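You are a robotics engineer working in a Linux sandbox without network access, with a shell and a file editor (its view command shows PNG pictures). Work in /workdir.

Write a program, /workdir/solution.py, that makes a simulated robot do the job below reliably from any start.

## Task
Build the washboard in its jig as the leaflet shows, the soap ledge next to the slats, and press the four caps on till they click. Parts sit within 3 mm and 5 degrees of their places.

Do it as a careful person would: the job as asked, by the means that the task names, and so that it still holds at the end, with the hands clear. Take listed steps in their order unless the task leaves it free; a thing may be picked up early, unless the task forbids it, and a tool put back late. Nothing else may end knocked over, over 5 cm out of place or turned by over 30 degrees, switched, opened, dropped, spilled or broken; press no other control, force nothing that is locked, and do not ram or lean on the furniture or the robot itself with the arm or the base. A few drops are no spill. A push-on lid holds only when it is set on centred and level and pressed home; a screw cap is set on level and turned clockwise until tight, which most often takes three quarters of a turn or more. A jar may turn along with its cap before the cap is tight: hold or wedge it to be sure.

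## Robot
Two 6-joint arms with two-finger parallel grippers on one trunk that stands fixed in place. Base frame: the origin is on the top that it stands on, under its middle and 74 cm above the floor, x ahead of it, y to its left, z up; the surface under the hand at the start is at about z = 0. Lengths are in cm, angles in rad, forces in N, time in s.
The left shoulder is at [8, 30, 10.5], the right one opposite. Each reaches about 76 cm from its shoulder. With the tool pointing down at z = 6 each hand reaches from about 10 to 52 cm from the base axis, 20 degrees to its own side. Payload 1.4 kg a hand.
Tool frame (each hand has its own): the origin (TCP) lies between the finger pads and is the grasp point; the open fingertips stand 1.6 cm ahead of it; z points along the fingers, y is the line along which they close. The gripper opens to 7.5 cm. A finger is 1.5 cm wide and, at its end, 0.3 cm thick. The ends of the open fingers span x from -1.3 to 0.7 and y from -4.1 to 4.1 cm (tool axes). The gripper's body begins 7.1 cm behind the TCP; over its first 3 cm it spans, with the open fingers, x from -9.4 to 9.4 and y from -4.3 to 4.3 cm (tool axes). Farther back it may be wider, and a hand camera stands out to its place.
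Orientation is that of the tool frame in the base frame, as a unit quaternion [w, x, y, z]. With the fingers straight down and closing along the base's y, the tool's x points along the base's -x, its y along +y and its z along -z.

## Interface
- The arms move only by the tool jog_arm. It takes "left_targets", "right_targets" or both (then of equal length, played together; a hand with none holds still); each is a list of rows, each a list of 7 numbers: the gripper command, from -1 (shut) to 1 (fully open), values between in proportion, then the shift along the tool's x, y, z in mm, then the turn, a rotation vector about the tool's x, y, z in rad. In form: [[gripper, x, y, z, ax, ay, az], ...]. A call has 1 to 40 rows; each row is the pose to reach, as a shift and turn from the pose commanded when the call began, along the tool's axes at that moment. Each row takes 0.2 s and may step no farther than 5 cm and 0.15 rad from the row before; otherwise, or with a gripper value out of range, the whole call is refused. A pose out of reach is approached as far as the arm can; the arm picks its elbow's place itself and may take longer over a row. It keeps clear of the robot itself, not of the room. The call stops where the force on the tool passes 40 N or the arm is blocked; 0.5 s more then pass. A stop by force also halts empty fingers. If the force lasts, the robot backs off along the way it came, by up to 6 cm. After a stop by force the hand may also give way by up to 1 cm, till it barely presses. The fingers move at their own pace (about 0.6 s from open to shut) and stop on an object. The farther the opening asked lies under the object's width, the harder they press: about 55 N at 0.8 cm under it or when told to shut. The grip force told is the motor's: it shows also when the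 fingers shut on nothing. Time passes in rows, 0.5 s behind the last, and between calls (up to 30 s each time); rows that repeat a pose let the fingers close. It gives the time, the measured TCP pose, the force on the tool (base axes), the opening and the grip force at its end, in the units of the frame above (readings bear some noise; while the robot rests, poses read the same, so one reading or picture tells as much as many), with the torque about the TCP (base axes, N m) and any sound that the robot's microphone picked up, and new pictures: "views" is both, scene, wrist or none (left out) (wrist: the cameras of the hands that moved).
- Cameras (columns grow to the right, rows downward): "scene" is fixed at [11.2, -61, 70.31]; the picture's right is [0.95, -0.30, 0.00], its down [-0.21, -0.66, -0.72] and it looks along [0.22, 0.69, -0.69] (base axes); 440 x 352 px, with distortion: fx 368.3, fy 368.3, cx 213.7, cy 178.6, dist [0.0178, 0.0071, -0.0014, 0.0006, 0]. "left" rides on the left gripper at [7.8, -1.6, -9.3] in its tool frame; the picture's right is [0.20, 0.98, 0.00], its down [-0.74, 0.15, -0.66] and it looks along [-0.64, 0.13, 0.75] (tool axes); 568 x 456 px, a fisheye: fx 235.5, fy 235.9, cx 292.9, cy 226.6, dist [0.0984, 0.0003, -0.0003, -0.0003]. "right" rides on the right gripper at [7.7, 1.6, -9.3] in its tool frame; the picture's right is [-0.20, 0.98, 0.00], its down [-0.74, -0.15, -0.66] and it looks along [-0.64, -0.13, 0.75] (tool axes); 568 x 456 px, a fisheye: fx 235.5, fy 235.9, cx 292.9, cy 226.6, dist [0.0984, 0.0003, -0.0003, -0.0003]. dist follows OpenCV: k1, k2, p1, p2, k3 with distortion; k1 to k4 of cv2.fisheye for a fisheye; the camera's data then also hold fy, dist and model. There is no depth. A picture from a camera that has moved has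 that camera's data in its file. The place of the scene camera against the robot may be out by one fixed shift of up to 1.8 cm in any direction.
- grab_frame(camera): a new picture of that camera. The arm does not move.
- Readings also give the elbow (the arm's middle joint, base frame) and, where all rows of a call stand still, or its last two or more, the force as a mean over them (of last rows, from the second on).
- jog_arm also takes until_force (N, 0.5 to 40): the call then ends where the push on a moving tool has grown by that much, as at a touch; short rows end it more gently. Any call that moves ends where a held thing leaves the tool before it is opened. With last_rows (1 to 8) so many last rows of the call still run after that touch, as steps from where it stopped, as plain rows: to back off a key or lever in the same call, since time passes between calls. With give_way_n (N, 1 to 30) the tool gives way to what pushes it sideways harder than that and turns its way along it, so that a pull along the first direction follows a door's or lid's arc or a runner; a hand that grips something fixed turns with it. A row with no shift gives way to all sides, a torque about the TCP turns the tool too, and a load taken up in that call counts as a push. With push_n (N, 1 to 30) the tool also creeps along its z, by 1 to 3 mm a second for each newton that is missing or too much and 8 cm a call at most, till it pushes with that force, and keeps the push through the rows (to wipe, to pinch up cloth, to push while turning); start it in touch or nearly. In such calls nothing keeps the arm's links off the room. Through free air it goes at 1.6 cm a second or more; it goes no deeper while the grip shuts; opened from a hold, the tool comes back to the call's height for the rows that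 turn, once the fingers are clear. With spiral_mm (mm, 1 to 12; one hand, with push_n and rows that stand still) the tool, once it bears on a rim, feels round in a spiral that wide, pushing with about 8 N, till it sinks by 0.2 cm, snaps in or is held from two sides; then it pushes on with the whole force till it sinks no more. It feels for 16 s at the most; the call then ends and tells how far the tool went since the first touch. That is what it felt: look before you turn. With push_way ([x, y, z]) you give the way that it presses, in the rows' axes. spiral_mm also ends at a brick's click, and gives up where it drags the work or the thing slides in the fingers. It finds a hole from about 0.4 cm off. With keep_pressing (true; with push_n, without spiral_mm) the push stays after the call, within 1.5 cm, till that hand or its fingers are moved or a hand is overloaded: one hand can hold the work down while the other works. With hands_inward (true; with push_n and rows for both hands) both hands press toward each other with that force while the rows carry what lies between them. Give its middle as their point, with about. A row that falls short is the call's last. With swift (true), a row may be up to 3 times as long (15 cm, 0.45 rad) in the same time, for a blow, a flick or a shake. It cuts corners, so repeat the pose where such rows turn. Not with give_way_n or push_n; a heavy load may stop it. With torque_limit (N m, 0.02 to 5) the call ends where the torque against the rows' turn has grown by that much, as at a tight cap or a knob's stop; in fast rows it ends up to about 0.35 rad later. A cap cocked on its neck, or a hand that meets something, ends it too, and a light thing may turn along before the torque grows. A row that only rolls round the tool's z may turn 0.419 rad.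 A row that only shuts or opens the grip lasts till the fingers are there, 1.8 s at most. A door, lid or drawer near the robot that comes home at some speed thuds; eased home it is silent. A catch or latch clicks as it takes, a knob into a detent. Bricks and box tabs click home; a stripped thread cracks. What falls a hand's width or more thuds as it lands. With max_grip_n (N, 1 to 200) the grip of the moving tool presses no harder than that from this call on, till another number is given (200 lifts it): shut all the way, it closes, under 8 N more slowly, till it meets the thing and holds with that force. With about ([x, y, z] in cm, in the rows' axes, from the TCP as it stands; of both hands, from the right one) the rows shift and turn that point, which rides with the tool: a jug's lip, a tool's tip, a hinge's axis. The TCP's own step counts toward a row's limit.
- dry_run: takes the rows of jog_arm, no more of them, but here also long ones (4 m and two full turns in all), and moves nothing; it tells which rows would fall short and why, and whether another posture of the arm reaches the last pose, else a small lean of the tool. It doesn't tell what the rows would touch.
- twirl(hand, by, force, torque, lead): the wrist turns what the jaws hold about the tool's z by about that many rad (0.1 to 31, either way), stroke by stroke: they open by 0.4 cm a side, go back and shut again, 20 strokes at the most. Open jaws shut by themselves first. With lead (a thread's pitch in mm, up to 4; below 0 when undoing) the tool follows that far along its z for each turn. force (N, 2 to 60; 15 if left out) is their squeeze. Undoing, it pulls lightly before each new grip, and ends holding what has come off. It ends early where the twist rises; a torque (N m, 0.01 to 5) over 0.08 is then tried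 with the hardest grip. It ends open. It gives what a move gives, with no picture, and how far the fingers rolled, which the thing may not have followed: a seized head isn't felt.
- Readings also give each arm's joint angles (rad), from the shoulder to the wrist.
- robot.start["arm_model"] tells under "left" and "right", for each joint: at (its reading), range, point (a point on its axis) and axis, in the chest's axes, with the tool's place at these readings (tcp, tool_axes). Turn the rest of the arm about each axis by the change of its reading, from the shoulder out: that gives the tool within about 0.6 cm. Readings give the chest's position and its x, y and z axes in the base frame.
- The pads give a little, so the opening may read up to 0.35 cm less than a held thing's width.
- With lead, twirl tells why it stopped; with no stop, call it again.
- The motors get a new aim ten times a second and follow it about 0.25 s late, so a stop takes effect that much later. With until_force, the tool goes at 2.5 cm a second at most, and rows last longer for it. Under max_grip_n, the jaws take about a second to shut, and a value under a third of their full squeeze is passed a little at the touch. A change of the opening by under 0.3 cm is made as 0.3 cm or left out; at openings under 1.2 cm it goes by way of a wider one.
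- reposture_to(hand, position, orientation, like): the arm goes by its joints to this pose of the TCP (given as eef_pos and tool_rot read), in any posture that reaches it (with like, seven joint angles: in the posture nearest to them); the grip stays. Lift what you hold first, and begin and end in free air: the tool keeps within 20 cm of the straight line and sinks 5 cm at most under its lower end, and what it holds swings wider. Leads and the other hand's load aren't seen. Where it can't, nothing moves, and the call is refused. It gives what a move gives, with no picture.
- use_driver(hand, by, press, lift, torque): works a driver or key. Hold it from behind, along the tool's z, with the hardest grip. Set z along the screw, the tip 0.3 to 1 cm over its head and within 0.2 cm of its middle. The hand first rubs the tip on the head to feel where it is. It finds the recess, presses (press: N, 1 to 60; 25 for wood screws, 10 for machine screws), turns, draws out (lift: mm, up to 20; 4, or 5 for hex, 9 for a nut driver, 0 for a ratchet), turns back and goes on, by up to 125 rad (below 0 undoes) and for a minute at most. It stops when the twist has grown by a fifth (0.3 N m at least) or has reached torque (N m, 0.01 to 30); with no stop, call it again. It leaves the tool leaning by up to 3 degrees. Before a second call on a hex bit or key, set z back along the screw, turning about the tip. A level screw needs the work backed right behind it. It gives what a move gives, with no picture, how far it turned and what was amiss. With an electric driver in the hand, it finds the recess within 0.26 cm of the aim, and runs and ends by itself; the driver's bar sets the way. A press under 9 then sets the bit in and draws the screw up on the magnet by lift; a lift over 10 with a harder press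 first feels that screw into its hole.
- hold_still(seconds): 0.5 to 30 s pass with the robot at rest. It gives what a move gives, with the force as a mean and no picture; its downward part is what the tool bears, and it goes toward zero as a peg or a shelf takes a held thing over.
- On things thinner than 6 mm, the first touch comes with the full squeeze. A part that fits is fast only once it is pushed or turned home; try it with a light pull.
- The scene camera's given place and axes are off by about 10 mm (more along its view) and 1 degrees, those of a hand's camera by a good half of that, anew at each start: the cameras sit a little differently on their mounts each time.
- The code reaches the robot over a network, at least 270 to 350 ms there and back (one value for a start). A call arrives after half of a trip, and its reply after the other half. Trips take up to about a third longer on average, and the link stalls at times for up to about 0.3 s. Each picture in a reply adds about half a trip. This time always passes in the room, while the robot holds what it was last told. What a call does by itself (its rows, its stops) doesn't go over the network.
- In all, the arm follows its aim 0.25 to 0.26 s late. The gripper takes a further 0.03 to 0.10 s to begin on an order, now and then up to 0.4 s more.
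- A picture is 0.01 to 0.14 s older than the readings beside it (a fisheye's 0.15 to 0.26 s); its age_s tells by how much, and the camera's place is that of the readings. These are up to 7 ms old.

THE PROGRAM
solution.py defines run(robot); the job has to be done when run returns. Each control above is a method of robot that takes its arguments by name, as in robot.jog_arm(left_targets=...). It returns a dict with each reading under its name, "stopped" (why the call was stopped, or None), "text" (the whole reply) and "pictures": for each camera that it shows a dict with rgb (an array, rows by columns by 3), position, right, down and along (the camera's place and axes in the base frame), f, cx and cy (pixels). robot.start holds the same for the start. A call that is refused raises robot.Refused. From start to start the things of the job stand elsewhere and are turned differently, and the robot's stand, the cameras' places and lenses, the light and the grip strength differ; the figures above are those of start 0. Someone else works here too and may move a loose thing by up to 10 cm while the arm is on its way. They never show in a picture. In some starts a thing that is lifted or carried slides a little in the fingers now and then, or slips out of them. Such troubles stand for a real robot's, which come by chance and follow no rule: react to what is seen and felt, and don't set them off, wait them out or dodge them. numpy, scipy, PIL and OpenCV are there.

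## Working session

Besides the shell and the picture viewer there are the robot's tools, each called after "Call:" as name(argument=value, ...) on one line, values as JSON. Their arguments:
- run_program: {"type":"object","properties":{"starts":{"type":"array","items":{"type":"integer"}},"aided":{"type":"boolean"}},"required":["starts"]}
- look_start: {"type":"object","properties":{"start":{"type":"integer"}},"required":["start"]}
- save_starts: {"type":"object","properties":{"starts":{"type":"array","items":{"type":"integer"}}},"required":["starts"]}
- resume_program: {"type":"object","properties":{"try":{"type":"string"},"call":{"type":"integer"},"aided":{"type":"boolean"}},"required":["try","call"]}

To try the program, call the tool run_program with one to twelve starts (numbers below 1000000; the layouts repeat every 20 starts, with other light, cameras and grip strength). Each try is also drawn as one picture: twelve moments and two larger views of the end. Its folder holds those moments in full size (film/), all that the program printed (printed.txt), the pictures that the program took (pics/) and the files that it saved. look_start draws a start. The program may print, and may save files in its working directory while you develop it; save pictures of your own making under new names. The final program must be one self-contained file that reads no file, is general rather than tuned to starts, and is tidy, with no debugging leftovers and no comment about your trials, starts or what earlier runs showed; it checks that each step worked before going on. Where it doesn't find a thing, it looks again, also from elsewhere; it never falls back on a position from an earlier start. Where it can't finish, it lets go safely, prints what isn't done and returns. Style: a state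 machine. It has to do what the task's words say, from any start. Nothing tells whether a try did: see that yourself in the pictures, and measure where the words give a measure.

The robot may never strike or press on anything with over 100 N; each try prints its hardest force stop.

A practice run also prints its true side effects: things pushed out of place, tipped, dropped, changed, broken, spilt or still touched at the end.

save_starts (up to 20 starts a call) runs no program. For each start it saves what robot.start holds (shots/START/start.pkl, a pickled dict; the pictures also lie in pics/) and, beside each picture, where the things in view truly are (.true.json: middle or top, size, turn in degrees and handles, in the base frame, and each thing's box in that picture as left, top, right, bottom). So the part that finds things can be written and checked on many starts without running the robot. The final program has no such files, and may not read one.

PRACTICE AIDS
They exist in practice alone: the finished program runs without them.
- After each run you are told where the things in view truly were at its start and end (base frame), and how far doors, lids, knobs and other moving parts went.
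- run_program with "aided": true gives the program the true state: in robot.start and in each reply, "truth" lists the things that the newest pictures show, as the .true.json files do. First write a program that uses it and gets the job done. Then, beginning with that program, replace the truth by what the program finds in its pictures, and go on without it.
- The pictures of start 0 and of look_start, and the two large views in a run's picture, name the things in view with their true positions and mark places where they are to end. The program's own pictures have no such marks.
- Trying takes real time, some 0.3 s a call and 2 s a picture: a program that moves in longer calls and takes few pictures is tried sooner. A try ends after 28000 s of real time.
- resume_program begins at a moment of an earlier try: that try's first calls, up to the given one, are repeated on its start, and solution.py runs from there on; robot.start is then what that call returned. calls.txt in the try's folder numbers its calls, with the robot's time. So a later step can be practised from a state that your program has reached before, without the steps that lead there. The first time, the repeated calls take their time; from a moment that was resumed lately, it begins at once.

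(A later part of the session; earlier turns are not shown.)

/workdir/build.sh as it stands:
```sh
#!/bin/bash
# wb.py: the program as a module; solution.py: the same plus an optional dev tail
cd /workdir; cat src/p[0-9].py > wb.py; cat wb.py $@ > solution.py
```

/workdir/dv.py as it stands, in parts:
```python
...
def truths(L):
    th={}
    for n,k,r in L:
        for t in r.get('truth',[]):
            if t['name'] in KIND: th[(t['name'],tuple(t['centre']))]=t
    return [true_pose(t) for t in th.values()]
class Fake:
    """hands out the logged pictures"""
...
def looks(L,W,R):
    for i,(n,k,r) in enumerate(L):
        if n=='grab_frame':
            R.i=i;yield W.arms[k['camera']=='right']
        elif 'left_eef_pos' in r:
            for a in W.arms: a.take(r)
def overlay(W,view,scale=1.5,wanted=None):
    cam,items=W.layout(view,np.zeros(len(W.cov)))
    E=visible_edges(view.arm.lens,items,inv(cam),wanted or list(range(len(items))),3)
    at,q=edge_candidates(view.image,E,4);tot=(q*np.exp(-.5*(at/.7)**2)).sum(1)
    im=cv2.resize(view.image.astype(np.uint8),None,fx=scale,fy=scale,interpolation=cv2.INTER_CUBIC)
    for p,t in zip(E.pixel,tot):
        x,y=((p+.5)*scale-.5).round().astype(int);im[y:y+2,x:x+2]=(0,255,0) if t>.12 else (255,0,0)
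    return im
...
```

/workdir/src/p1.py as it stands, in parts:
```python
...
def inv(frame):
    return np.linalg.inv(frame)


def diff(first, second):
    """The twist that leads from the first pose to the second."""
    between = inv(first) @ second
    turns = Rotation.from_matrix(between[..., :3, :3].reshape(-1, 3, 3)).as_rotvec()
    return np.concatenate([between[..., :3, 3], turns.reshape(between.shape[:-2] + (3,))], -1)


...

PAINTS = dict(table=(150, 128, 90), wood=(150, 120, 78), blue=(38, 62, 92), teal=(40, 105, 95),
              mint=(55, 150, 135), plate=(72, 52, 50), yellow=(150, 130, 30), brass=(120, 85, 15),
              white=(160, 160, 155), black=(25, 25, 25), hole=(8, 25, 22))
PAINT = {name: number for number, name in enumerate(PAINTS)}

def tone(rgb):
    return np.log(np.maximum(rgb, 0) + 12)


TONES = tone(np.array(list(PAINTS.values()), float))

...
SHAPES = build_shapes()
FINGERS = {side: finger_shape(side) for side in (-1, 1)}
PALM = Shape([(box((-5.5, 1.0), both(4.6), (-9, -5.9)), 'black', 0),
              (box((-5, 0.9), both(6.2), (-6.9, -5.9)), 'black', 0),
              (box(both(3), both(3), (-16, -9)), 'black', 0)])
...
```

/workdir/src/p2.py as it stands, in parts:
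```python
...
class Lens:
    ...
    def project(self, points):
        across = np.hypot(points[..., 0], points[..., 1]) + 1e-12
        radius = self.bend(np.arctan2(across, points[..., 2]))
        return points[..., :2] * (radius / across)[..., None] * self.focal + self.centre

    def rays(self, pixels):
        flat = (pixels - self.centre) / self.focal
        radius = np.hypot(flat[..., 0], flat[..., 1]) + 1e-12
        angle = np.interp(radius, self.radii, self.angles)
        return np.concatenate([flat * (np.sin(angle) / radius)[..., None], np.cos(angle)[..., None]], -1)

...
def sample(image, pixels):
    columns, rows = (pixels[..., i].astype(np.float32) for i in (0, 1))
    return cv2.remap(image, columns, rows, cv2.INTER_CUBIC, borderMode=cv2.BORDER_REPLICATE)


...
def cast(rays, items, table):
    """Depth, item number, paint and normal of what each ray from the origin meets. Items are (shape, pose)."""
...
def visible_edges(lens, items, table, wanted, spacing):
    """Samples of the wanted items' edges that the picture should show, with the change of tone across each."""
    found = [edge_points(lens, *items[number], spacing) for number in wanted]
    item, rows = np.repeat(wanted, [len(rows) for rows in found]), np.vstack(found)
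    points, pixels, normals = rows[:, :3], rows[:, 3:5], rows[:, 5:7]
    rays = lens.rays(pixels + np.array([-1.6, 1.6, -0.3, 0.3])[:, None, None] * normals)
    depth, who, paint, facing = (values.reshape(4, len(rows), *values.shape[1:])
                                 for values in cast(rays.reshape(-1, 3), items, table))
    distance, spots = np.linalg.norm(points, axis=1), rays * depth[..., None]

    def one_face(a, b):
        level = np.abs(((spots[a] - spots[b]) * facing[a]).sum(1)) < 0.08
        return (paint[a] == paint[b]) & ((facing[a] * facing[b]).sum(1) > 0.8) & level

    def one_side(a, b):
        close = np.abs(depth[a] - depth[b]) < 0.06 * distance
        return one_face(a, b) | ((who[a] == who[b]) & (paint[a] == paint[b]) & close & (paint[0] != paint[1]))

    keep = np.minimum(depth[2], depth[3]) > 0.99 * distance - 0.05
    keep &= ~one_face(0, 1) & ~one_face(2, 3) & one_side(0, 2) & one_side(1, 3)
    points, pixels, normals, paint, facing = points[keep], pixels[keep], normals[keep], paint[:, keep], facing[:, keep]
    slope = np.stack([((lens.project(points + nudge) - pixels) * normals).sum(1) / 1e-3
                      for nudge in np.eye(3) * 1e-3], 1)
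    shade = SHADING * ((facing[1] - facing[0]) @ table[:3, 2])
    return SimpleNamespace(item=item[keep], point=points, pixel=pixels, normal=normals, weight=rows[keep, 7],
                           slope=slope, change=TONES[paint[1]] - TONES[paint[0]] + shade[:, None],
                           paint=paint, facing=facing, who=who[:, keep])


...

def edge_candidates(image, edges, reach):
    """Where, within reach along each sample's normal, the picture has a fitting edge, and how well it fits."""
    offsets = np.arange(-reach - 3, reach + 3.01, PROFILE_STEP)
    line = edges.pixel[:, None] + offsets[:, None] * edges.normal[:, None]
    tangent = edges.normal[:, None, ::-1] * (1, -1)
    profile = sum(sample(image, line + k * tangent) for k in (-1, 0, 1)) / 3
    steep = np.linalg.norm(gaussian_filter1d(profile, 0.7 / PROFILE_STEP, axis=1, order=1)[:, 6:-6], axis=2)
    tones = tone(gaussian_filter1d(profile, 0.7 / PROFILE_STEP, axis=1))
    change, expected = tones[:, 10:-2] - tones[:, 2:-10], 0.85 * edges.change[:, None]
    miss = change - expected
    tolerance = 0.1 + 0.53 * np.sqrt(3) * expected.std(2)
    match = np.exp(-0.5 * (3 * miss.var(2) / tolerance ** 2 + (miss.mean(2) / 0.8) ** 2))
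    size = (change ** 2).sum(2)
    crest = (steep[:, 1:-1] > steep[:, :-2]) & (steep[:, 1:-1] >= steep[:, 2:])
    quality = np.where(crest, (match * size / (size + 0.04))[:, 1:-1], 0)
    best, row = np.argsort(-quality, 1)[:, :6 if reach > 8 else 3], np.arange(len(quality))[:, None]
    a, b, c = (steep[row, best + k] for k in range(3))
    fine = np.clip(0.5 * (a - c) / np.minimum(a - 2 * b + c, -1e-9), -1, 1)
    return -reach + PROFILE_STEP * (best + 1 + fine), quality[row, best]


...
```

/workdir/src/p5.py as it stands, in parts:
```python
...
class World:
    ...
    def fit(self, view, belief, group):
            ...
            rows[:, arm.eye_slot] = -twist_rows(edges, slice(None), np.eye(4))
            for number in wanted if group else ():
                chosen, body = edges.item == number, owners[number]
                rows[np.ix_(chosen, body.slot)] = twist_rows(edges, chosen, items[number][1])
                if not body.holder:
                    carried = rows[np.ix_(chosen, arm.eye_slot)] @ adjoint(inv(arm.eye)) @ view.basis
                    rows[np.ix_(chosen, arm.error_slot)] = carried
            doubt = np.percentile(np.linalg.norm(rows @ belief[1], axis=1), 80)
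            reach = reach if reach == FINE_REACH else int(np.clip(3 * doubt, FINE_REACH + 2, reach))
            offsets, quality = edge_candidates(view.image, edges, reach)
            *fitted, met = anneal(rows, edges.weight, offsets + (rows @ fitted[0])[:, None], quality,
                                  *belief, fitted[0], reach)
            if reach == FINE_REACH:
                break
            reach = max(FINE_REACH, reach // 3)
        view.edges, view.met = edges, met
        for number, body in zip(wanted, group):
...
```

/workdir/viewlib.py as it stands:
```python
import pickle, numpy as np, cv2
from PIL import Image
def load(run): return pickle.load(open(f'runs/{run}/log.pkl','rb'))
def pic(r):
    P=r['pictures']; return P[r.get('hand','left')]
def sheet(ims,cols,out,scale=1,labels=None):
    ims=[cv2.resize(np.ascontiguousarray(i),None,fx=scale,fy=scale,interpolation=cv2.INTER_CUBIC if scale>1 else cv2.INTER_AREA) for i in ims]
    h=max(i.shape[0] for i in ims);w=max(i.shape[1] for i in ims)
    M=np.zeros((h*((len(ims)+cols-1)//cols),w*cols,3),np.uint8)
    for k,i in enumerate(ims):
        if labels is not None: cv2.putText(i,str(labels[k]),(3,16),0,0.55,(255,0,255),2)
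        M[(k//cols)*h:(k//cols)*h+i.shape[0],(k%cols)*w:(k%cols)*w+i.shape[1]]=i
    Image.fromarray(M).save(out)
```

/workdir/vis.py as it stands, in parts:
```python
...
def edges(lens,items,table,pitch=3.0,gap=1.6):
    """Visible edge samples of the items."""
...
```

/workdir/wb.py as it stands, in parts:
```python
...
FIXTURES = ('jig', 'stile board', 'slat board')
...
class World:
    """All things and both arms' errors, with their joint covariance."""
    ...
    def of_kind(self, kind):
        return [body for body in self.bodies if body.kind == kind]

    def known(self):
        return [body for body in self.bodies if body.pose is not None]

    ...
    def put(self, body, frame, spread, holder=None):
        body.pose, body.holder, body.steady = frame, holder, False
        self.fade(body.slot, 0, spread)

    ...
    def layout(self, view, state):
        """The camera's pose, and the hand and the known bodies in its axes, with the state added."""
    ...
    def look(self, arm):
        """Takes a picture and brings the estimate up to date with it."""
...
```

```bash
cd /workdir && cat >> dv.py <<'EOF'
def init_truth(W,TR,spread=(.06,.06,.03,.002,.002,.008)):
    for k,T in TR:
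        b=[b for b in W.of_kind(k) if b.pose is None]
        if not b or (k=='cap' and T[2,3]<1): continue
        W.put(b[0],T,np.array(spread)*((1,1,.1,.1,.1,1) if k in FIXTURES else 1));b[0].steady=True
def old_log(run):
    """converts an early log to the recorder's form"""
    L=load(run);out=[('start',{},L[0])]
    for r in L[1:]:
        out.append(('jog_arm',{},r))
        if r.get('pictures'): out.append(('grab_frame',{'camera':r['hand']},r))
    return out
EOF
cat > t5.py <<'EOF'
from dv import *
D=[]
for run in('008_start0','008_start2','008_start10','008_start4','005_start1'):
    L=old_log(run) if run<'008' else load(run);R=Fake(L);W=World(R);TR=truths(L)
    if not any(k=='jig' for k,T in TR): print('no jig')
    init_truth(W,TR);ims=[]
    for a in looks(L,W,R):
        t=time.time();pred=None;T0=a.tool;view=W.look(a);d=diff(T0,a.tool)
        B=[b for b in W.known() if b.match.size>0]
        print(run,a.name,'%.2f'%(time.time()-t),d[:3],np.degrees(d[3:]),'sup %.2f'%(sum(b.match.size*b.match.support for b in B)/(1e-9+sum(b.match.size for b in B))))
        cam,items=W.layout(view,np.zeros(len(W.cov)));D.append((run,view.image.astype(np.uint8),a.lens,cam,[(o and o.kind,T) for o,(s,T) in zip([None]*3+W.known(),items)]))
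        ims.append(overlay(W,view,1.5))
    if run=='008_start10': sheet(ims[2:],2,'v/a.png')
pickle.dump(D,open('set1.pkl','wb'))
EOF
python t5.py
```

```text
008_start0 left 0.41 [-0.44  0.13  0.37] [-0.14 -2.56  1.44] sup 0.63
008_start0 left 0.18 [0.12 0.14 0.02] [0.12 0.26 0.19] sup 0.69
008_start0 left 0.18 [-0.09 -0.09 -0.08] [ 0.16  0.13 -0.01] sup 0.68
008_start0 right 0.30 [-0.7   0.05 -0.11] [ 3.08 -0.2   2.34] sup 0.69
008_start0 right 0.20 [ 0.47 -0.09  0.3 ] [ 0.41 -0.35 -0.15] sup 0.66
008_start0 right 0.16 [ 0.35  0.38 -0.31] [-0.51  0.48 -0.15] sup 0.38
008_start2 left 0.32 [0.49 0.2  0.  ] [ 4.09 -0.65 -0.51] sup 0.65
008_start2 left 0.20 [-0.39  0.05 -0.29] [ 0.04 -0.16  0.31] sup 0.64
008_start2 left 0.18 [-0.32 -0.33 -0.3 ] [-0.23  0.83  0.  ] sup 0.59
008_start2 right 0.38 [ 0.17 -0.12 -0.27] [-1.73  1.2  -1.58] sup 0.61
008_start2 right 0.22 [ 0.13 -0.24 -0.2 ] [ 0.58  0.54 -0.31] sup 0.69
008_start2 right 0.19 [ 0.13  0.14 -0.1 ] [-0.26  0.08 -0.09] sup 0.65
008_start10 left 0.40 [-0.1   0.2   0.06] [ 0.49 -0.26  2.93] sup 0.63
008_start10 left 0.19 [ 0.22  0.07 -0.1 ] [0.06 0.16 0.27] sup 0.59
008_start10 left 0.17 [-0.08  0.   -0.06] [-0.09  0.27  0.22] sup 0.56
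008_start10 right 0.36 [-0.93 -0.05  0.43] [ 3.13 -3.49  0.43] sup 0.68
008_start10 right 0.25 [ 0.29 -0.19  0.2 ] [-0.9   0.08 -0.23] sup 0.67
008_start10 right 0.20 [0.16 0.07 0.18] [0.52 0.28 0.14] sup 0.43
no jig
008_start4 left 0.29 [ 0.46  0.05 -0.02] [ 2.73 -1.08  4.19] sup 0.63
008_start4 left 0.16 [-0.24  0.24 -0.16] [-0.04 -0.42  0.49] sup 0.60
008_start4 left 0.15 [-0.13 -0.15 -0.23] [-0.02  0.4   0.16] sup 0.53
005_start1 left 0.30 [0.22 0.27 0.04] [-1.65  1.41  0.32] sup 0.63
005_start1 left 0.11 [0.1  0.07 0.25] [-0.02 -0.38  1.01] sup 0.66
005_start1 left 0.05 [-0.02 -0.    0.  ] [-0.04 -0.1  -0.03] sup 0.00
005_start1 left 0.11 [ 0.05 -0.01 -0.04] [-0.13 -0.27  0.29] sup 0.63
005_start1 left 0.13 [-0.12 -0.01  0.  ] [ 0.04 -0.09 -0.02] sup 0.61
005_start1 left 0.23 [0.16 0.01 0.04] [-0.35 -0.2   0.15] sup 0.63
005_start1 left 0.30 [-0.21  0.08 -0.08] [-0.07 -0.54 -0.1 ] sup 0.61
005_start1 left 0.31 [-0.01 -0.25  0.04] [ 0.11 -0.05  0.23] sup 0.59
005_start1 left 0.30 [ 0.05  0.19 -0.02] [-0.28  0.26 -0.29] sup 0.59
005_start1 left 0.21 [-0.01  0.08 -0.02] [0.02 0.05 0.24] sup 0.58
005_start1 left 0.17 [ 0.08 -0.1   0.09] [-0.12 -0.08 -0.06] sup 0.64
005_start1 left 0.19 [-0.02 -0.17  0.06] [ 0.23 -0.21 -0.02] sup 0.57
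005_start1 left 0.18 [-0.13 -0.01 -0.01] [ 0.22 -0.2  -0.04] sup 0.52
005_start1 left 0.22 [-0.1  -0.08 -0.04] [-0.12 -0.14  0.28] sup 0.61
005_start1 left 0.22 [-0.07 -0.03  0.04] [ 0.05  0.08 -0.01] sup 0.62
005_start1 left 0.31 [ 0.01  0.04 -0.01] [-0.05 -0.19 -0.16] sup 0.62
005_start1 left 0.27 [-0.06  0.07 -0.01] [-0.17 -0.08  0.1 ] sup 0.64
005_start1 left 0.30 [-0.2  -0.03 -0.01] [-0.14 -0.25  0.19] sup 0.65
005_start1 left 0.25 [-0.07 -0.09 -0.02] [ 0.   -0.22 -0.1 ] sup 0.60
005_start1 left 0.25 [0.12 0.06 0.03] [-0.04 -0.12 -0.19] sup 0.59
005_start1 left 0.30 [-0.05  0.03 -0.01] [-0.03 -0.23 -0.17] sup 0.59
005_start1 left 0.29 [-0.09  0.04 -0.06] [-0.06 -0.22 -0.07] sup 0.57
005_start1 left 0.30 [-0.06 -0.09  0.02] [ 0.   -0.11  0.18] sup 0.62
005_start1 left 0.24 [-0.11 -0.08  0.03] [ 0.14 -0.34 -0.08] sup 0.61
005_start1 left 0.20 [ 0.16 -0.02 -0.06] [-0.14  0.11 -0.02] sup 0.64
005_start1 left 0.21 [-0.   -0.01  0.03] [0.04 0.02 0.16] sup 0.70
005_start1 left 0.18 [ 0.02  0.04 -0.02] [-0.14  0.06 -0.06] sup 0.64
005_start1 left 0.17 [0.09 0.01 0.03] [ 0.12  0.04 -0.02] sup 0.56
005_start1 left 0.18 [-0.1   0.01  0.02] [ 0.03 -0.15  0.03] sup 0.59
005_start1 right 0.38 [-0.19  0.63 -0.08] [-1.47  1.94  1.79] sup 0.66
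005_start1 right 0.23 [ 0.02 -0.19 -0.  ] [1.15 0.25 0.33] sup 0.49
005_start1 right 0.26 [-0.08 -0.21  0.1 ] [ 0.15  0.53 -0.09] sup 0.58
005_start1 right 0.27 [-0.06 -0.11 -0.1 ] [0.17 0.03 0.02] sup 0.68
005_start1 right 0.19 [ 0.17 -0.1  -0.  ] [0.26 0.37 0.01] sup 0.70
005_start1 right 0.24 [-0.07  0.07  0.35] [ 0.13  0.2  -0.17] sup 0.67
005_start1 right 0.30 [0.15 0.1  0.02] [-0.62 -0.61  0.22] sup 0.63
005_start1 right 0.31 [-0.14 -0.1  -0.03] [ 0.15  0.18 -0.44] sup 0.67
005_start1 right 0.27 [-0.06 -0.03  0.08] [ 0.04  0.18 -0.14] sup 0.68
005_start1 right 0.21 [ 0.17  0.13 -0.01] [ 0.12  0.13 -0.15] sup 0.70
005_start1 right 0.25 [-0.16 -0.02 -0.05] [-0.15 -0.07  0.21] sup 0.67
005_start1 right 0.23 [ 0.02 -0.08 -0.  ] [ 0.21 -0.07  0.11] sup 0.61
005_start1 right 0.15 [ 0.07  0.17 -0.02] [-0.16  0.1  -0.08] sup 0.70
005_start1 right 0.12 [-0.07  0.    0.02] [ 0.06 -0.   -0.03] sup 0.51
005_start1 right 0.23 [-0.   -0.17 -0.  ] [0.01 0.01 0.15] sup 0.62
005_start1 right 0.22 [-0.03  0.12  0.04] [-0.06 -0.08 -0.15] sup 0.68
005_start1 right 0.29 [ 0.04 -0.24  0.03] [ 0.35  0.08 -0.05] sup 0.63
005_start1 right 0.21 [ 0.12 -0.04  0.01] [-0.2   0.34  0.12] sup 0.60
005_start1 right 0.19 [-0.16  0.02 -0.05] [-0.09 -0.12 -0.25] sup 0.58
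```

View /workdir/v/a.png

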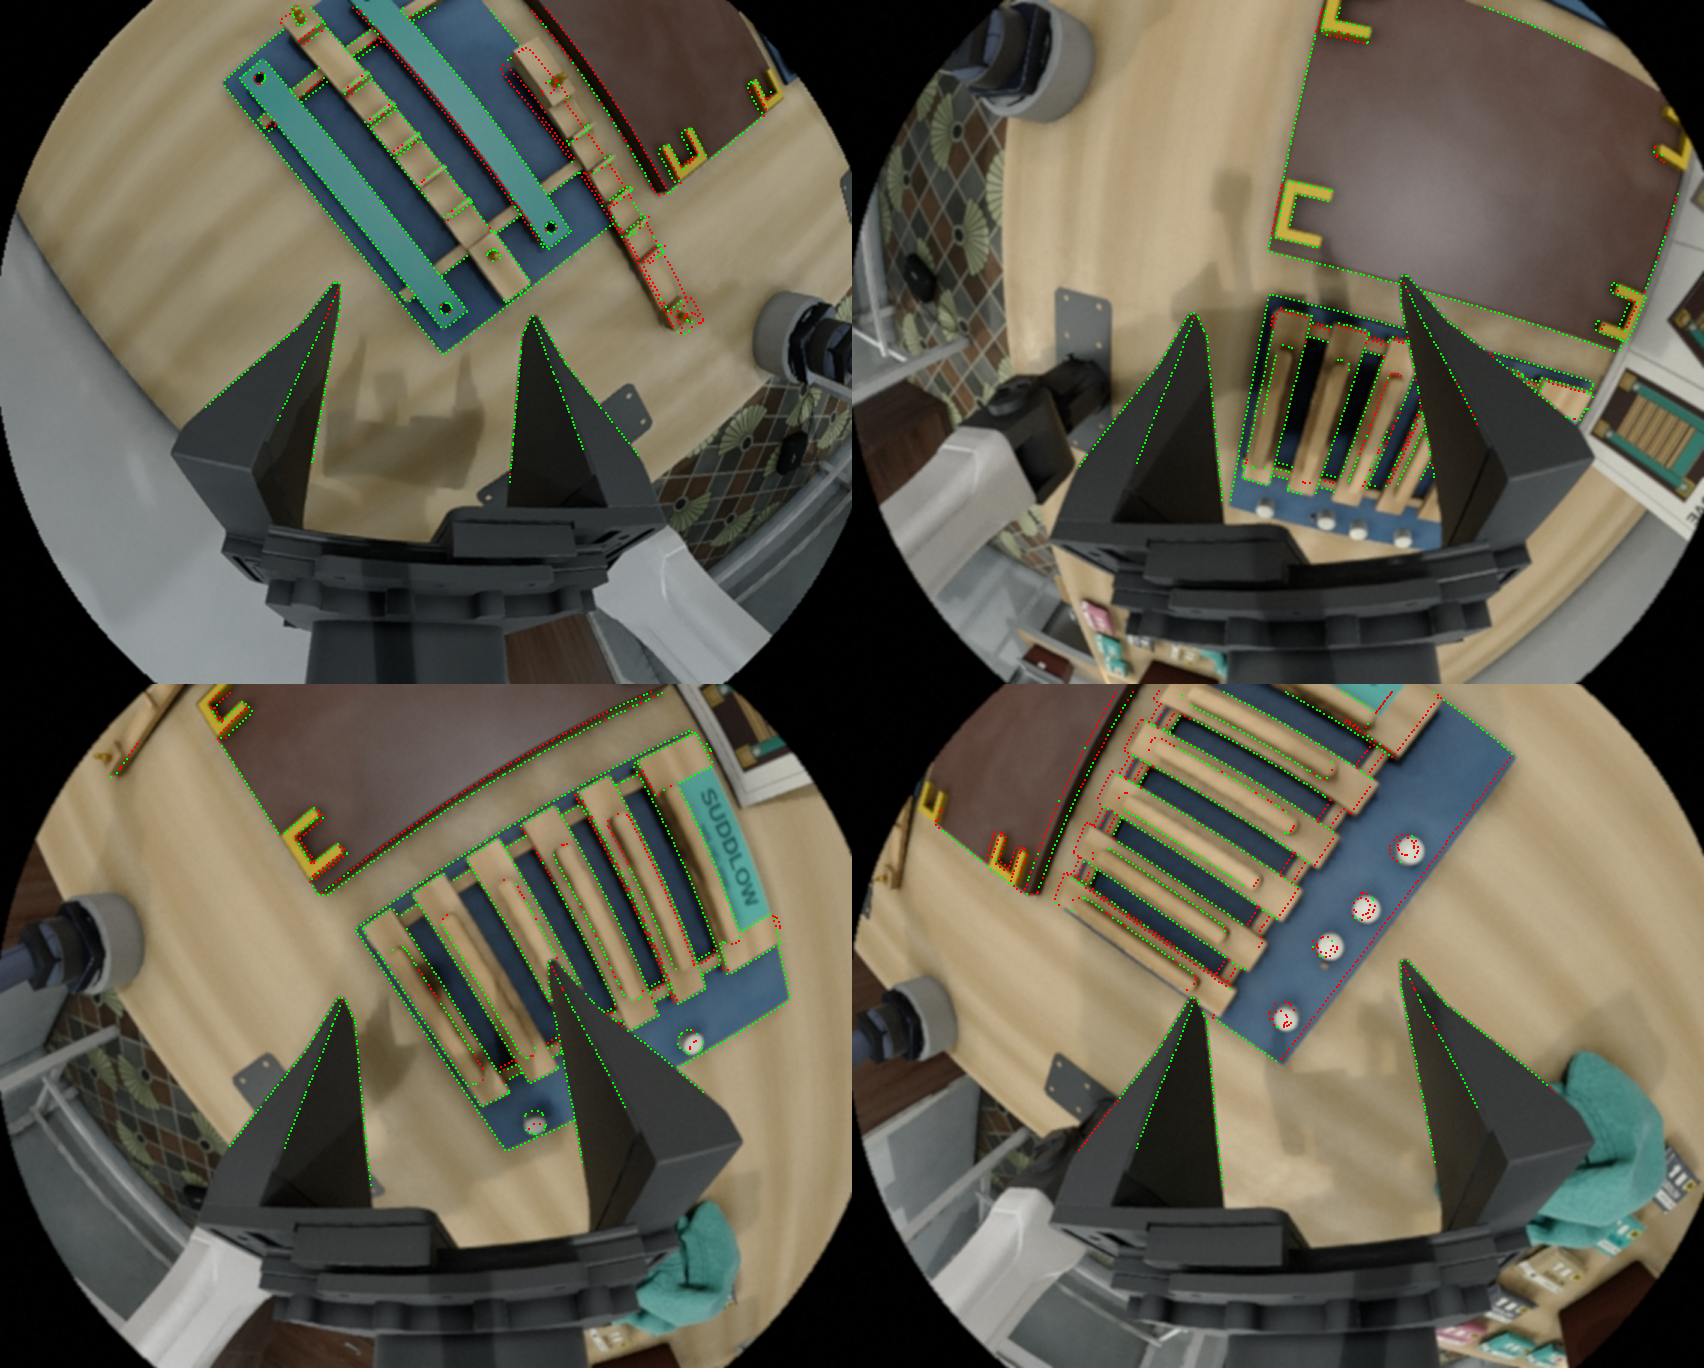

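```bash
cd /workdir && sed -i 's/^WOBBLE = .*/WOBBLE = np.r_[[0.15] * 3, [0.006] * 3]/' src/p3.py && sed -i 's/np.clip(3 \* doubt, FINE_REACH + 2, reach)/np.clip(4 * doubt, FINE_REACH + 2, reach)/' src/p5.py && ./build.sh && python t5.py | awk '{print $NF}' | tr '\n' ' ' ; cat > t6.py <<'EOF'
from dv import *
D=pickle.load(open('set1.pkl','rb'));names=list(PAINTS)
rows=[];pix={}
for run,img,lens,cam,its in D:
    items=[(SHAPES[k] if k else [FINGERS[-1],FINGERS[1],PALM][i],T) for i,(k,T) in enumerate(its)]
    img=img.astype(np.float32)
    E=visible_edges(lens,items,inv(cam),list(range(3,len(items))),3)
    if len(E.item)<100: continue
    up=inv(cam)[:3,2];t=[tone(sample(img,(E.pixel+k*E.normal)[:,None]))[:,0] for k in(-2,2)]
    at,q=edge_candidates(img,E,4);tot=(q*np.exp(-.5*(at/.7)**2));met=tot.sum(1)/(tot.sum(1)+.12);off=at[np.arange(len(at)),(q*np.exp(-.5*(at/1.5)**2)).argmax(1)]
    nz=E.facing[:2]@up;own=(E.who[:2]==E.item)
    rows.append(np.c_[E.paint[0],E.paint[1],nz.T,own.T,t[0],t[1],met,off,E.weight,np.linalg.norm(E.point,axis=1)])
    d,who,paint,n=cast(lens.rays(np.stack(np.meshgrid(np.arange(0,568,4.),np.arange(0,456,4.)),-1).reshape(-1,2)),items,inv(cam))
    ok=(cv2.dilate(paint.reshape(114,142).astype(np.uint8),np.ones((3,3)))==cv2.erode(paint.reshape(114,142).astype(np.uint8),np.ones((3,3)))).ravel()&(d<38)&((n@up>.9)|(paint==9))
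    tt=tone(img[::4,::4]).reshape(-1,3)
    for p in np.unique(paint[ok]): pix.setdefault((names[p],run+('' )),[]).append(tt[ok&(paint==p)])
for k in sorted(pix):
    v=np.vstack(pix[k]);m=np.median(v,0);c=v-v.mean(1,keepdims=True)
    print(k,len(v),(np.exp(m)-12).round(),'chroma',np.median(c,0),'iqr',np.subtract(*np.percentile(c,[84,16],0))/2,'light',np.percentile(v.mean(1)-m.mean(),[5,16,84,95]))
A=np.vstack(rows)
# order the sides: own-and-higher-facing first
sw=(A[:,4]*2+A[:,2]<A[:,5]*2+A[:,3]);A[sw]=A[sw][:,[1,0,3,2,5,4,9,10,11,6,7,8,12,13,14,15]];A[sw,13]*=-1
key=np.c_[A[:,0],A[:,1],A[:,2]>.7,A[:,3]>.7,A[:,5],A[:,14]<1].astype(int)
for k in np.unique(key,axis=0):
    s=(key==k).all(1)
    if s.sum()<250: continue
    ch=A[s,9:12]-A[s,6:9];ex=TONES[k[1]]-TONES[k[0]];m=A[s,12]>.3
    print('%-6s %-4s | %-6s %-4s %s %s n %5d met %.2f light %.2f+-%.2f (exp %.2f) chroma ratio %.2f off %.2f+-%.2f'%(names[k[0]],['side','up'][k[2]],names[k[1]],['side','up'][k[3]],['oth','own'][k[4]],['   ','rib'][k[5]],s.sum(),A[s,12].mean(),np.median(ch.mean(1)),ch.mean(1).std(),ex.mean(),np.median((ch-ch.mean(1,keepdims=True))@(ex-ex.mean()))/(((ex-ex.mean())**2).sum()+1e-9),np.median(A[s,13][m]),A[s,13][m].std()))
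EOF
python t6.py
```

```text
0.63 0.69 0.68 0.69 0.66 0.62 0.65 0.65 0.60 0.61 0.69 0.65 0.63 0.59 0.56 0.68 0.67 0.65 jig 0.63 0.60 0.52 0.63 0.67 0.00 0.63 0.61 0.63 0.61 0.60 0.59 0.59 0.65 0.57 0.52 0.61 0.61 0.62 0.64 0.65 0.60 0.59 0.59 0.57 0.62 0.61 0.64 0.70 0.64 0.56 0.59 0.66 0.67 0.58 0.68 0.70 0.67 0.63 0.67 0.67 0.70 0.67 0.61 0.70 0.51 0.63 0.68 0.63 0.60 0.59 ('black', '005_start1') 144204 [24. 25. 24.] chroma [-0.02  0.02  0.  ] iqr [0.05 0.02 0.05] light [-0.78 -0.48  1.12  1.37]
('black', '008_start0') 18808 [58. 62. 66.] chroma [-0.05  0.    0.05] iqr [0.07 0.02 0.07] light [-0.84 -0.48  0.63  0.9 ]
('black', '008_start10') 19550 [52. 55. 55.] chroma [-0.02  0.02  0.01] iqr [0.08 0.02 0.09] light [-0.83 -0.48  0.67  0.89]
('black', '008_start2') 21711 [52. 52. 50.] chroma [ 0.01  0.01 -0.02] iqr [0.07 0.02 0.08] light [-0.99 -0.61  0.59  0.87]
('black', '008_start4') 10990 [42. 44. 43.] chroma [-0.01  0.02 -0.01] iqr [0.06 0.02 0.06] light [-0.97 -0.61  0.83  0.95]
('blue', '005_start1') 46322 [30. 47. 66.] chroma [-0.3   0.02  0.29] iqr [0.05 0.02 0.04] light [-1.31 -0.73  0.37  0.48]
('blue', '008_start0') 2006 [ 61.  84. 110.] chroma [-0.26  0.01  0.25] iqr [0.03 0.01 0.03] light [-0.64 -0.32  0.14  0.2 ]
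('blue', '008_start10') 2333 [ 56.  79. 100.] chroma [-0.25  0.02  0.23] iqr [0.04 0.01 0.03] light [-0.77 -0.3   0.18  0.23]
('blue', '008_start2') 1820 [55. 71. 87.] chroma [-0.21  0.01  0.2 ] iqr [0.03 0.01 0.03] light [-1.01 -0.2   0.2   0.26]
('blue', '008_start4') 1399 [49. 66. 84.] chroma [-0.23  0.02  0.21] iqr [0.02 0.01 0.02] light [-0.67 -0.17  0.13  0.22]
('brass', '005_start1') 3 [142. 123.  42.] chroma [ 0.4   0.26 -0.66] iqr [0.01 0.   0.01] light [-0.15 -0.12  0.06  0.08]
('hole', '005_start1') 6 [2. 6. 7.] chroma [-0.2   0.02  0.13] iqr [0.1  0.03 0.09] light [-0.22 -0.19  0.59  0.74]
('mint', '005_start1') 1292 [ 37. 104. 101.] chroma [-0.53  0.27  0.26] iqr [0.09 0.05 0.04] light [-1.87 -0.64  0.26  0.39]
('mint', '008_start0') 113 [ 77. 145. 146.] chroma [-0.39  0.19  0.2 ] iqr [0.05 0.02 0.02] light [-0.36 -0.25  0.07  0.19]
('mint', '008_start10') 105 [ 79. 149. 141.] chroma [-0.37  0.21  0.16] iqr [0.04 0.02 0.02] light [-0.38 -0.26  0.09  0.1 ]
('mint', '008_start2') 104 [ 87. 155. 150.] chroma [-0.35  0.19  0.16] iqr [0.05 0.03 0.03] light [-0.61 -0.4   0.05  0.06]
('plate', '005_start1') 58244 [56. 43. 38.] chroma [ 0.16 -0.04 -0.12] iqr [0.06 0.02 0.05] light [-1.43 -0.41  0.19  0.38]
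('plate', '008_start0') 7286 [101.  85.  84.] chroma [ 0.1  -0.04 -0.06] iqr [0.05 0.01 0.04] light [-0.25 -0.13  0.2   0.3 ]
('plate', '008_start10') 7511 [93. 78. 72.] chroma [ 0.12 -0.03 -0.09] iqr [0.05 0.01 0.04] light [-0.23 -0.14  0.18  0.3 ]
('plate', '008_start2') 6748 [90. 73. 66.] chroma [ 0.15 -0.03 -0.12] iqr [0.06 0.01 0.05] light [-0.3  -0.17  0.23  0.36]
('table', '005_start1') 145450 [122. 113.  87.] chroma [ 0.11  0.05 -0.16] iqr [0.08 0.02 0.1 ] light [-2.29 -0.64  0.16  0.24]
('table', '008_start0') 12483 [169. 156. 131.] chroma [ 0.1   0.03 -0.13] iqr [0.02 0.01 0.02] light [-0.37 -0.14  0.09  0.14]
('table', '008_start10') 12235 [158. 145. 115.] chroma [ 0.13  0.04 -0.17] iqr [0.02 0.01 0.03] light [-0.38 -0.15  0.12  0.16]
('table', '008_start2') 12514 [151. 134. 101.] chroma [ 0.16  0.05 -0.2 ] iqr [0.02 0.01 0.03] light [-0.46 -0.1   0.08  0.12]
('table', '008_start4') 8623 [133. 119.  88.] chroma [ 0.15  0.05 -0.19] iqr [0.04 0.04 0.05] light [-0.76 -0.56  0.11  0.14]
('teal', '005_start1') 12760 [ 45. 105. 103.] chroma [-0.47  0.24  0.22] iqr [0.1  0.06 0.05] light [-0.69 -0.32  0.15  0.2 ]
('teal', '008_start0') 361 [ 77. 146. 145.] chroma [-0.37  0.19  0.18] iqr [0.08 0.04 0.04] light [-0.28 -0.12  0.1   0.13]
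('teal', '008_start10') 473 [ 72. 135. 131.] chroma [-0.36  0.19  0.17] iqr [0.08 0.04 0.04] light [-0.41 -0.31  0.06  0.1 ]
('teal', '008_start2') 576 [ 78. 130. 120.] chroma [-0.28  0.18  0.1 ] iqr [0.09 0.05 0.04] light [-0.61 -0.23  0.05  0.07]
('teal', '008_start4') 651 [ 67. 122. 115.] chroma [-0.34  0.19  0.14] iqr [0.1  0.05 0.04] light [-0.68 -0.09  0.13  0.16]
('white', '005_start1') 275 [161. 169. 164.] chroma [-0.02  0.02 -0.  ] iqr [0.01 0.01 0.01] light [-2.65 -0.17  0.08  0.13]
('white', '008_start0') 8 [196. 202. 201.] chroma [-0.02  0.01  0.01] iqr [0. 0. 0.] light [-0.1  -0.04  0.05  0.06]
('white', '008_start10') 12 [214. 213. 200.] chroma [ 0.02  0.02 -0.04] iqr [0. 0. 0.] light [-0.04 -0.02  0.01  0.02]
('white', '008_start2') 5 [206. 203. 193.] chroma [ 0.02  0.01 -0.03] iqr [0. 0. 0.] light [-0.04 -0.03  0.01  0.01]
('wood', '005_start1') 35241 [123. 108.  77.] chroma [ 0.17  0.06 -0.23] iqr [0.04 0.01 0.06] light [-1.48 -0.33  0.19  0.26]
('wood', '008_start0') 1748 [162. 144. 115.] chroma [ 0.14  0.03 -0.17] iqr [0.02 0.01 0.03] light [-0.4  -0.18  0.11  0.15]
('wood', '008_start10') 1767 [159. 140. 105.] chroma [ 0.17  0.04 -0.22] iqr [0.03 0.01 0.04] light [-0.52 -0.22  0.12  0.19]
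('wood', '008_start2') 1477 [155. 134.  98.] chroma [ 0.19  0.05 -0.23] iqr [0.03 0.02 0.05] light [-0.57 -0.26  0.12  0.17]
('wood', '008_start4') 668 [138. 120.  87.] chroma [ 0.18  0.06 -0.24] iqr [0.04 0.01 0.05] light [-0.85 -0.19  0.09  0.13]
('yellow', '005_start1') 871 [120. 104.  24.] chroma [ 0.44  0.34 -0.78] iqr [0.11 0.1  0.22] light [-1.92 -0.22  0.29  0.4 ]
('yellow', '008_start0') 6 [199. 177.  68.] chroma [ 0.36  0.26 -0.62] iqr [0.01 0.01 0.02] light [-0.03 -0.02  0.01  0.01]
('yellow', '008_start10') 2 [189. 163.  53.] chroma [ 0.43  0.28 -0.71] iqr [0.02 0.02 0.04] light [-0.05 -0.04  0.04  0.05]
('yellow', '008_start2') 7 [169. 145.  44.] chroma [ 0.45  0.3  -0.75] iqr [0.03 0.03 0.06] light [-0.04 -0.03  0.02  0.02]
wood   side | table  up   oth     n   558 met 0.57 light 0.39+-0.58 (exp 0.06) chroma ratio 2.15 off -0.18+-0.72
wood   up   | table  up   oth     n  2709 met 0.61 light -0.04+-0.31 (exp 0.06) chroma ratio 0.54 off -0.09+-0.56
wood   side | wood   side oth     n   782 met 0.24 light -1.01+-0.55 (exp 0.00) chroma ratio 0.00 off -0.05+-0.60
wood   side | wood   side own     n   538 met 0.46 light 0.08+-0.39 (exp 0.00) chroma ratio 0.00 off 0.05+-0.73
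wood   side | wood   up   oth     n   744 met 0.47 light 0.30+-0.44 (exp 0.00) chroma ratio 0.00 off 0.06+-0.78
wood   up   | wood   side oth     n   295 met 0.47 light -1.32+-0.56 (exp 0.00) chroma ratio 0.00 off -0.00+-0.68
wood   up   | wood   side own     n 15711 met 0.48 light -0.73+-0.42 (exp 0.00) chroma ratio 0.00 off 0.06+-0.54
wood   up   | wood   side own rib n  4343 met 0.42 light -0.43+-0.42 (exp 0.00) chroma ratio 0.00 off -0.07+-0.74
wood   up   | wood   up   oth     n   923 met 0.70 light -0.30+-0.31 (exp 0.00) chroma ratio 0.00 off -0.22+-0.41
wood   up   | wood   up   own     n  2026 met 0.62 light -0.18+-0.27 (exp 0.00) chroma ratio 0.00 off -0.06+-0.55
wood   up   | wood   up   own rib n  1447 met 0.56 light 0.23+-0.27 (exp 0.00) chroma ratio 0.00 off 0.40+-0.65
wood   side | blue   up   oth     n  8343 met 0.71 light -0.89+-0.49 (exp -0.54) chroma ratio 0.63 off -0.04+-0.36
wood   up   | blue   up   oth     n 10445 met 0.78 light -0.82+-0.48 (exp -0.54) chroma ratio 0.55 off 0.04+-0.35
wood   up   | blue   up   oth rib n   874 met 0.61 light -1.57+-0.51 (exp -0.54) chroma ratio 0.37 off 0.05+-0.28
wood   up   | blue   up   own     n  1692 met 0.78 light -0.92+-0.47 (exp -0.54) chroma ratio 0.56 off 0.05+-0.34
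wood   up   | mint   up   own     n   294 met 0.70 light -0.07+-0.30 (exp -0.06) chroma ratio 0.77 off 0.15+-0.50
wood   up   | brass  side own     n   777 met 0.81 light -0.88+-0.33 (exp -0.57) chroma ratio 1.10 off 0.14+-0.39
blue   side | table  up   oth     n  1733 met 0.82 light 1.15+-0.42 (exp 0.60) chroma ratio 0.70 off -0.11+-0.26
blue   up   | table  up   oth     n  7107 met 0.85 light 0.42+-0.20 (exp 0.60) chroma ratio 0.66 off -0.04+-0.25
blue   up   | wood   side own     n  2685 met 0.61 light -0.18+-0.60 (exp 0.54) chroma ratio 0.62 off 0.44+-0.56
blue   up   | wood   up   own     n  1302 met 0.79 light 0.71+-0.48 (exp 0.54) chroma ratio 0.53 off -0.12+-0.36
blue   up   | blue   side own     n  1860 met 0.23 light -0.74+-0.40 (exp 0.00) chroma ratio 0.00 off 0.22+-0.53
teal   up   | table  up   oth     n   673 met 0.87 light 0.27+-0.12 (exp 0.42) chroma ratio 0.74 off -0.19+-0.18
teal   up   | wood   up   oth     n   304 met 0.83 light 0.01+-0.29 (exp 0.36) chroma ratio 0.70 off -0.18+-0.33
teal   side | blue   up   oth     n  2916 met 0.61 light -0.53+-0.44 (exp -0.18) chroma ratio 0.86 off 0.02+-0.35
teal   up   | blue   up   oth     n  4279 met 0.76 light -0.60+-0.45 (exp -0.18) chroma ratio 0.58 off -0.05+-0.31
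teal   up   | teal   side own     n  3198 met 0.41 light -0.98+-0.26 (exp 0.00) chroma ratio 0.00 off -0.02+-0.43
teal   up   | hole   up   own     n   680 met 0.61 light -1.60+-0.40 (exp -1.08) chroma ratio 0.37 off 0.14+-0.31
mint   up   | wood   up   own     n   463 met 0.84 light 0.13+-0.10 (exp 0.06) chroma ratio 0.64 off -0.05+-0.31
mint   up   | wood   up   own rib n   473 met 0.84 light 0.23+-0.23 (exp 0.06) chroma ratio 0.68 off -0.13+-0.31
plate  side | table  up   oth     n  2894 met 0.56 light 1.13+-0.65 (exp 0.65) chroma ratio -0.29 off -0.07+-0.68
plate  up   | table  up   oth     n  3801 met 0.71 light 0.54+-0.37 (exp 0.65) chroma ratio 0.24 off -0.20+-0.46
plate  up   | plate  side own     n  2918 met 0.43 light -0.83+-0.58 (exp 0.00) chroma ratio 0.00 off 0.14+-0.90
plate  up   | yellow side own     n  2756 met 0.63 light -0.26+-0.57 (exp 0.35) chroma ratio 0.67 off 0.29+-0.53
plate  up   | yellow up   own     n  1072 met 0.79 light 0.78+-0.39 (exp 0.35) chroma ratio 0.54 off -0.12+-0.42
yellow up   | table  up   oth     n   822 met 0.78 light 0.11+-0.32 (exp 0.29) chroma ratio 0.97 off -0.16+-0.38
yellow up   | plate  up   own     n   845 met 0.79 light -0.78+-0.33 (exp -0.35) chroma ratio 0.55 off 0.12+-0.39
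yellow side | yellow side own     n   273 met 0.20 light 0.08+-0.47 (exp 0.00) chroma ratio 0.00 off -0.09+-0.89
yellow up   | yellow side own     n  2352 met 0.25 light -1.15+-0.37 (exp 0.00) chroma ratio 0.00 off 0.27+-0.47
brass  side | table  up   oth     n   292 met 0.81 light 0.67+-0.40 (exp 0.63) chroma ratio 0.89 off -0.02+-0.36
brass  up   | brass  side own     n   562 met 0.21 light -0.27+-0.41 (exp 0.00) chroma ratio 0.00 off 0.11+-0.67
white  side | blue   up   oth     n   872 met 0.78 light -0.74+-0.47 (exp -0.85) chroma ratio 0.67 off 0.09+-0.36
white  up   | white  side own     n   488 met 0.22 light -0.06+-0.13 (exp 0.00) chroma ratio 0.00 off -0.01+-0.68
hole   up   | teal   up   own     n   495 met 0.62 light 1.56+-0.40 (exp 1.08) chroma ratio 0.35 off -0.12+-0.26
```

```bash
cd /workdir && python - <<'EOF'
import re
p='/workdir/src/p1.py';s=open(p).read()
a=s.index("PAINTS = dict(");b=s.index("PAINT = {")
s=s[:a]+"""PAINTS = dict(table=(150, 136, 104), wood=(150, 131, 96), blue=(46, 67, 88), teal=(66, 126, 121),
              mint=(70, 140, 134), plate=(82, 66, 60), yellow=(172, 149, 46), brass=(150, 118, 36),
              white=(195, 196, 188), black=(42, 44, 44), hole=(8, 16, 16))
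"""+s[b:]
s=s.replace("TONES = tone(np.array(list(PAINTS.values()), float))","COLOURS = np.array(list(PAINTS.values()), float)\nTONES = tone(COLOURS)")
open(p,'w').write(s)
p='/workdir/src/p2.py';s=open(p).read()
a=s.index("    points, pixels, normals, paint, facing = points[keep]");b=s.index("def edge_candidates")
s=s[:a]+'''    behind = depth[:2] > 1.01 * distance + 0.25
    light = (0.42 + 0.58 * np.clip(facing[:2] @ table[:3, 2], -0.3, 1)) * np.where(behind, 0.75, 1)
    tones = tone(COLOURS[paint[:2]] * light[..., None])
    change = tones[1] - tones[0]
    weight = rows[:, 7] * np.clip(np.linalg.norm(change, axis=1) / 0.5, 0.3, 1)
    slope = np.stack([((lens.project(points + nudge) - pixels) * normals).sum(1) / 1e-3
                      for nudge in np.eye(3) * 1e-3], 1)
    return SimpleNamespace(item=item[keep], point=points[keep], pixel=pixels[keep], normal=normals[keep],
                           weight=weight[keep], slope=slope[keep], change=change[keep],
                           paint=paint[:, keep], facing=facing[:, keep], who=who[:, keep])


'''+s[b:]
s=s.replace("""tones[:, 10:-2] - tones[:, 2:-10], 0.85 * edges.change[:, None]""","""tones[:, 10:-2] - tones[:, 2:-10], 0.9 * edges.change[:, None]""")
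s=s.replace("""    tolerance = 0.1 + 0.53 * np.sqrt(3) * expected.std(2)
    match = np.exp(-0.5 * (3 * miss.var(2) / tolerance ** 2 + (miss.mean(2) / 0.8) ** 2))
""","""    tolerance = 0.05 + 0.5 * expected.std(2) + 0.1 * np.abs(change.mean(2))
    match = np.exp(-0.5 * (miss.var(2) / tolerance ** 2 + (miss.mean(2) / 0.55) ** 2))
""")
open(p,'w').write(s)
p='/workdir/t6.py';s=open(p).read()
s=s.replace("met,off,E.weight,np.linalg.norm(E.point,axis=1)]","met,off,E.weight,np.linalg.norm(E.point,axis=1),E.change]").replace("12,13,14,15]];A[sw,13]*=-1","12,13,14,15,16,17,18]];A[sw,13]*=-1;A[sw,16:]*=-1").replace("ex=TONES[k[1]]-TONES[k[0]]","ex=A[s,16:].mean(0)").replace("A[:,14]<1]","A[:,14]<.3]").replace("for k in sorted(pix):","for k in []:")
open(p,'w').write(s)
EOF
./build.sh && python t5.py | awk '{print $NF}' | tr '\n' ' ' ; python t6.py
```

```text
0.71 0.75 0.79 0.74 0.74 0.72 0.73 0.77 0.72 0.69 0.74 0.76 0.71 0.68 0.68 0.73 0.74 0.74 jig 0.69 0.66 0.63 0.73 0.77 0.00 0.75 0.73 0.74 0.69 0.65 0.66 0.65 0.73 0.65 0.62 0.72 0.73 0.73 0.75 0.75 0.74 0.70 0.71 0.71 0.70 0.71 0.71 0.79 0.75 0.69 0.73 0.73 0.74 0.64 0.73 0.73 0.73 0.73 0.74 0.75 0.75 0.71 0.71 0.71 0.65 0.73 0.76 0.74 0.72 0.71 wood   side | table  up   oth     n   554 met 0.58 light 0.40+-0.58 (exp 0.53) chroma ratio 7.07 off -0.23+-0.62
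wood   up   | table  up   oth     n  2673 met 0.60 light -0.03+-0.30 (exp -0.22) chroma ratio 0.85 off -0.08+-0.56
wood   side | wood   side oth     n   812 met 0.41 light -0.97+-0.56 (exp -0.19) chroma ratio 24.75 off -0.00+-0.59
wood   side | wood   side own     n   537 met 0.52 light 0.10+-0.40 (exp 0.01) chroma ratio 16.05 off 0.04+-0.73
wood   side | wood   up   oth     n   742 met 0.53 light 0.29+-0.43 (exp 0.74) chroma ratio -3.73 off 0.07+-0.64
wood   up   | wood   side oth     n   503 met 0.77 light -1.37+-0.55 (exp -0.97) chroma ratio -3.30 off 0.05+-0.23
wood   up   | wood   side own     n 19829 met 0.72 light -0.69+-0.43 (exp -0.77) chroma ratio -3.86 off 0.07+-0.40
wood   up   | wood   up   oth     n   922 met 0.75 light -0.30+-0.31 (exp -0.26) chroma ratio -3.80 off -0.20+-0.38
wood   up   | wood   up   own     n  2033 met 0.66 light -0.18+-0.27 (exp -0.25) chroma ratio -3.79 off -0.04+-0.51
wood   up   | wood   up   own rib n  1456 met 0.57 light 0.23+-0.27 (exp 0.13) chroma ratio -1.38 off 0.40+-0.64
wood   side | blue   up   oth     n  8351 met 0.56 light -0.89+-0.49 (exp -0.05) chroma ratio 0.95 off -0.03+-0.60
wood   up   | blue   up   oth     n 11336 met 0.79 light -0.86+-0.51 (exp -0.80) chroma ratio 0.78 off 0.04+-0.37
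wood   up   | blue   up   own     n  1695 met 0.80 light -0.92+-0.46 (exp -0.79) chroma ratio 0.79 off 0.08+-0.37
wood   up   | mint   up   own     n   297 met 0.68 light -0.07+-0.30 (exp -0.11) chroma ratio 1.09 off 0.20+-0.52
wood   up   | brass  side own     n   796 met 0.77 light -0.88+-0.33 (exp -0.87) chroma ratio 1.75 off 0.16+-0.37
blue   side | table  up   oth     n  1728 met 0.83 light 1.17+-0.38 (exp 1.27) chroma ratio 1.07 off -0.18+-0.28
blue   up   | table  up   oth     n  7127 met 0.86 light 0.42+-0.20 (exp 0.36) chroma ratio 0.91 off -0.03+-0.24
blue   up   | wood   side own     n  2710 met 0.62 light -0.20+-0.59 (exp -0.18) chroma ratio 0.89 off 0.45+-0.64
blue   up   | wood   up   own     n  1301 met 0.80 light 0.71+-0.49 (exp 0.78) chroma ratio 0.74 off -0.18+-0.34
blue   up   | blue   side own     n  1857 met 0.59 light -0.74+-0.41 (exp -0.69) chroma ratio 3.76 off 0.15+-0.43
teal   up   | table  up   oth     n   672 met 0.85 light 0.27+-0.12 (exp -0.04) chroma ratio 1.04 off -0.17+-0.18
teal   up   | wood   up   oth     n   306 met 0.84 light 0.01+-0.29 (exp -0.05) chroma ratio 1.00 off -0.17+-0.32
teal   side | blue   up   oth     n  2913 met 0.50 light -0.52+-0.44 (exp 0.11) chroma ratio 1.30 off -0.01+-0.43
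teal   up   | blue   up   oth     n  4270 met 0.79 light -0.60+-0.45 (exp -0.62) chroma ratio 0.91 off -0.04+-0.30
teal   up   | teal   side own     n  3195 met 0.80 light -0.98+-0.26 (exp -0.76) chroma ratio -2.31 off 0.02+-0.21
teal   up   | hole   up   own     n   655 met 0.80 light -1.60+-0.41 (exp -1.50) chroma ratio 0.36 off 0.15+-0.21
mint   up   | wood   up   own     n   951 met 0.85 light 0.17+-0.19 (exp 0.24) chroma ratio 0.94 off -0.12+-0.32
plate  side | table  up   oth     n  2895 met 0.66 light 1.12+-0.64 (exp 1.22) chroma ratio -0.47 off -0.03+-0.45
plate  up   | table  up   oth     n  3799 met 0.75 light 0.54+-0.37 (exp 0.29) chroma ratio 0.56 off -0.15+-0.49
plate  up   | plate  side own     n  2921 met 0.67 light -0.84+-0.57 (exp -0.73) chroma ratio -4.57 off -0.07+-0.45
plate  up   | yellow side own     n  2752 met 0.62 light -0.26+-0.55 (exp -0.31) chroma ratio 0.99 off 0.31+-0.66
plate  up   | yellow up   own     n  1060 met 0.79 light 0.78+-0.40 (exp 0.60) chroma ratio 0.65 off -0.14+-0.43
yellow up   | table  up   oth     n   820 met 0.76 light 0.10+-0.33 (exp -0.10) chroma ratio 1.09 off -0.09+-0.35
yellow up   | plate  up   own     n   861 met 0.80 light -0.78+-0.33 (exp -0.61) chroma ratio 0.66 off 0.15+-0.44
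yellow side | yellow side own     n   275 met 0.28 light 0.12+-0.46 (exp -0.00) chroma ratio 50.97 off -0.06+-0.76
yellow up   | yellow side own     n  2356 met 0.67 light -1.16+-0.37 (exp -0.76) chroma ratio -1.07 off 0.32+-0.30
brass  side | table  up   oth     n   297 met 0.81 light 0.73+-0.38 (exp 0.58) chroma ratio 1.41 off -0.01+-0.33
brass  up   | brass  side own     n   559 met 0.33 light -0.29+-0.40 (exp -0.49) chroma ratio -2.20 off 0.13+-0.48
white  side | blue   up   oth     n   867 met 0.79 light -0.74+-0.47 (exp -0.61) chroma ratio 0.91 off 0.08+-0.39
white  up   | white  side own     n   486 met 0.22 light -0.06+-0.13 (exp -0.23) chroma ratio 13.24 off -0.09+-0.69
hole   up   | teal   up   own     n   517 met 0.81 light 1.56+-0.38 (exp 1.50) chroma ratio 0.26 off -0.15+-0.22
```

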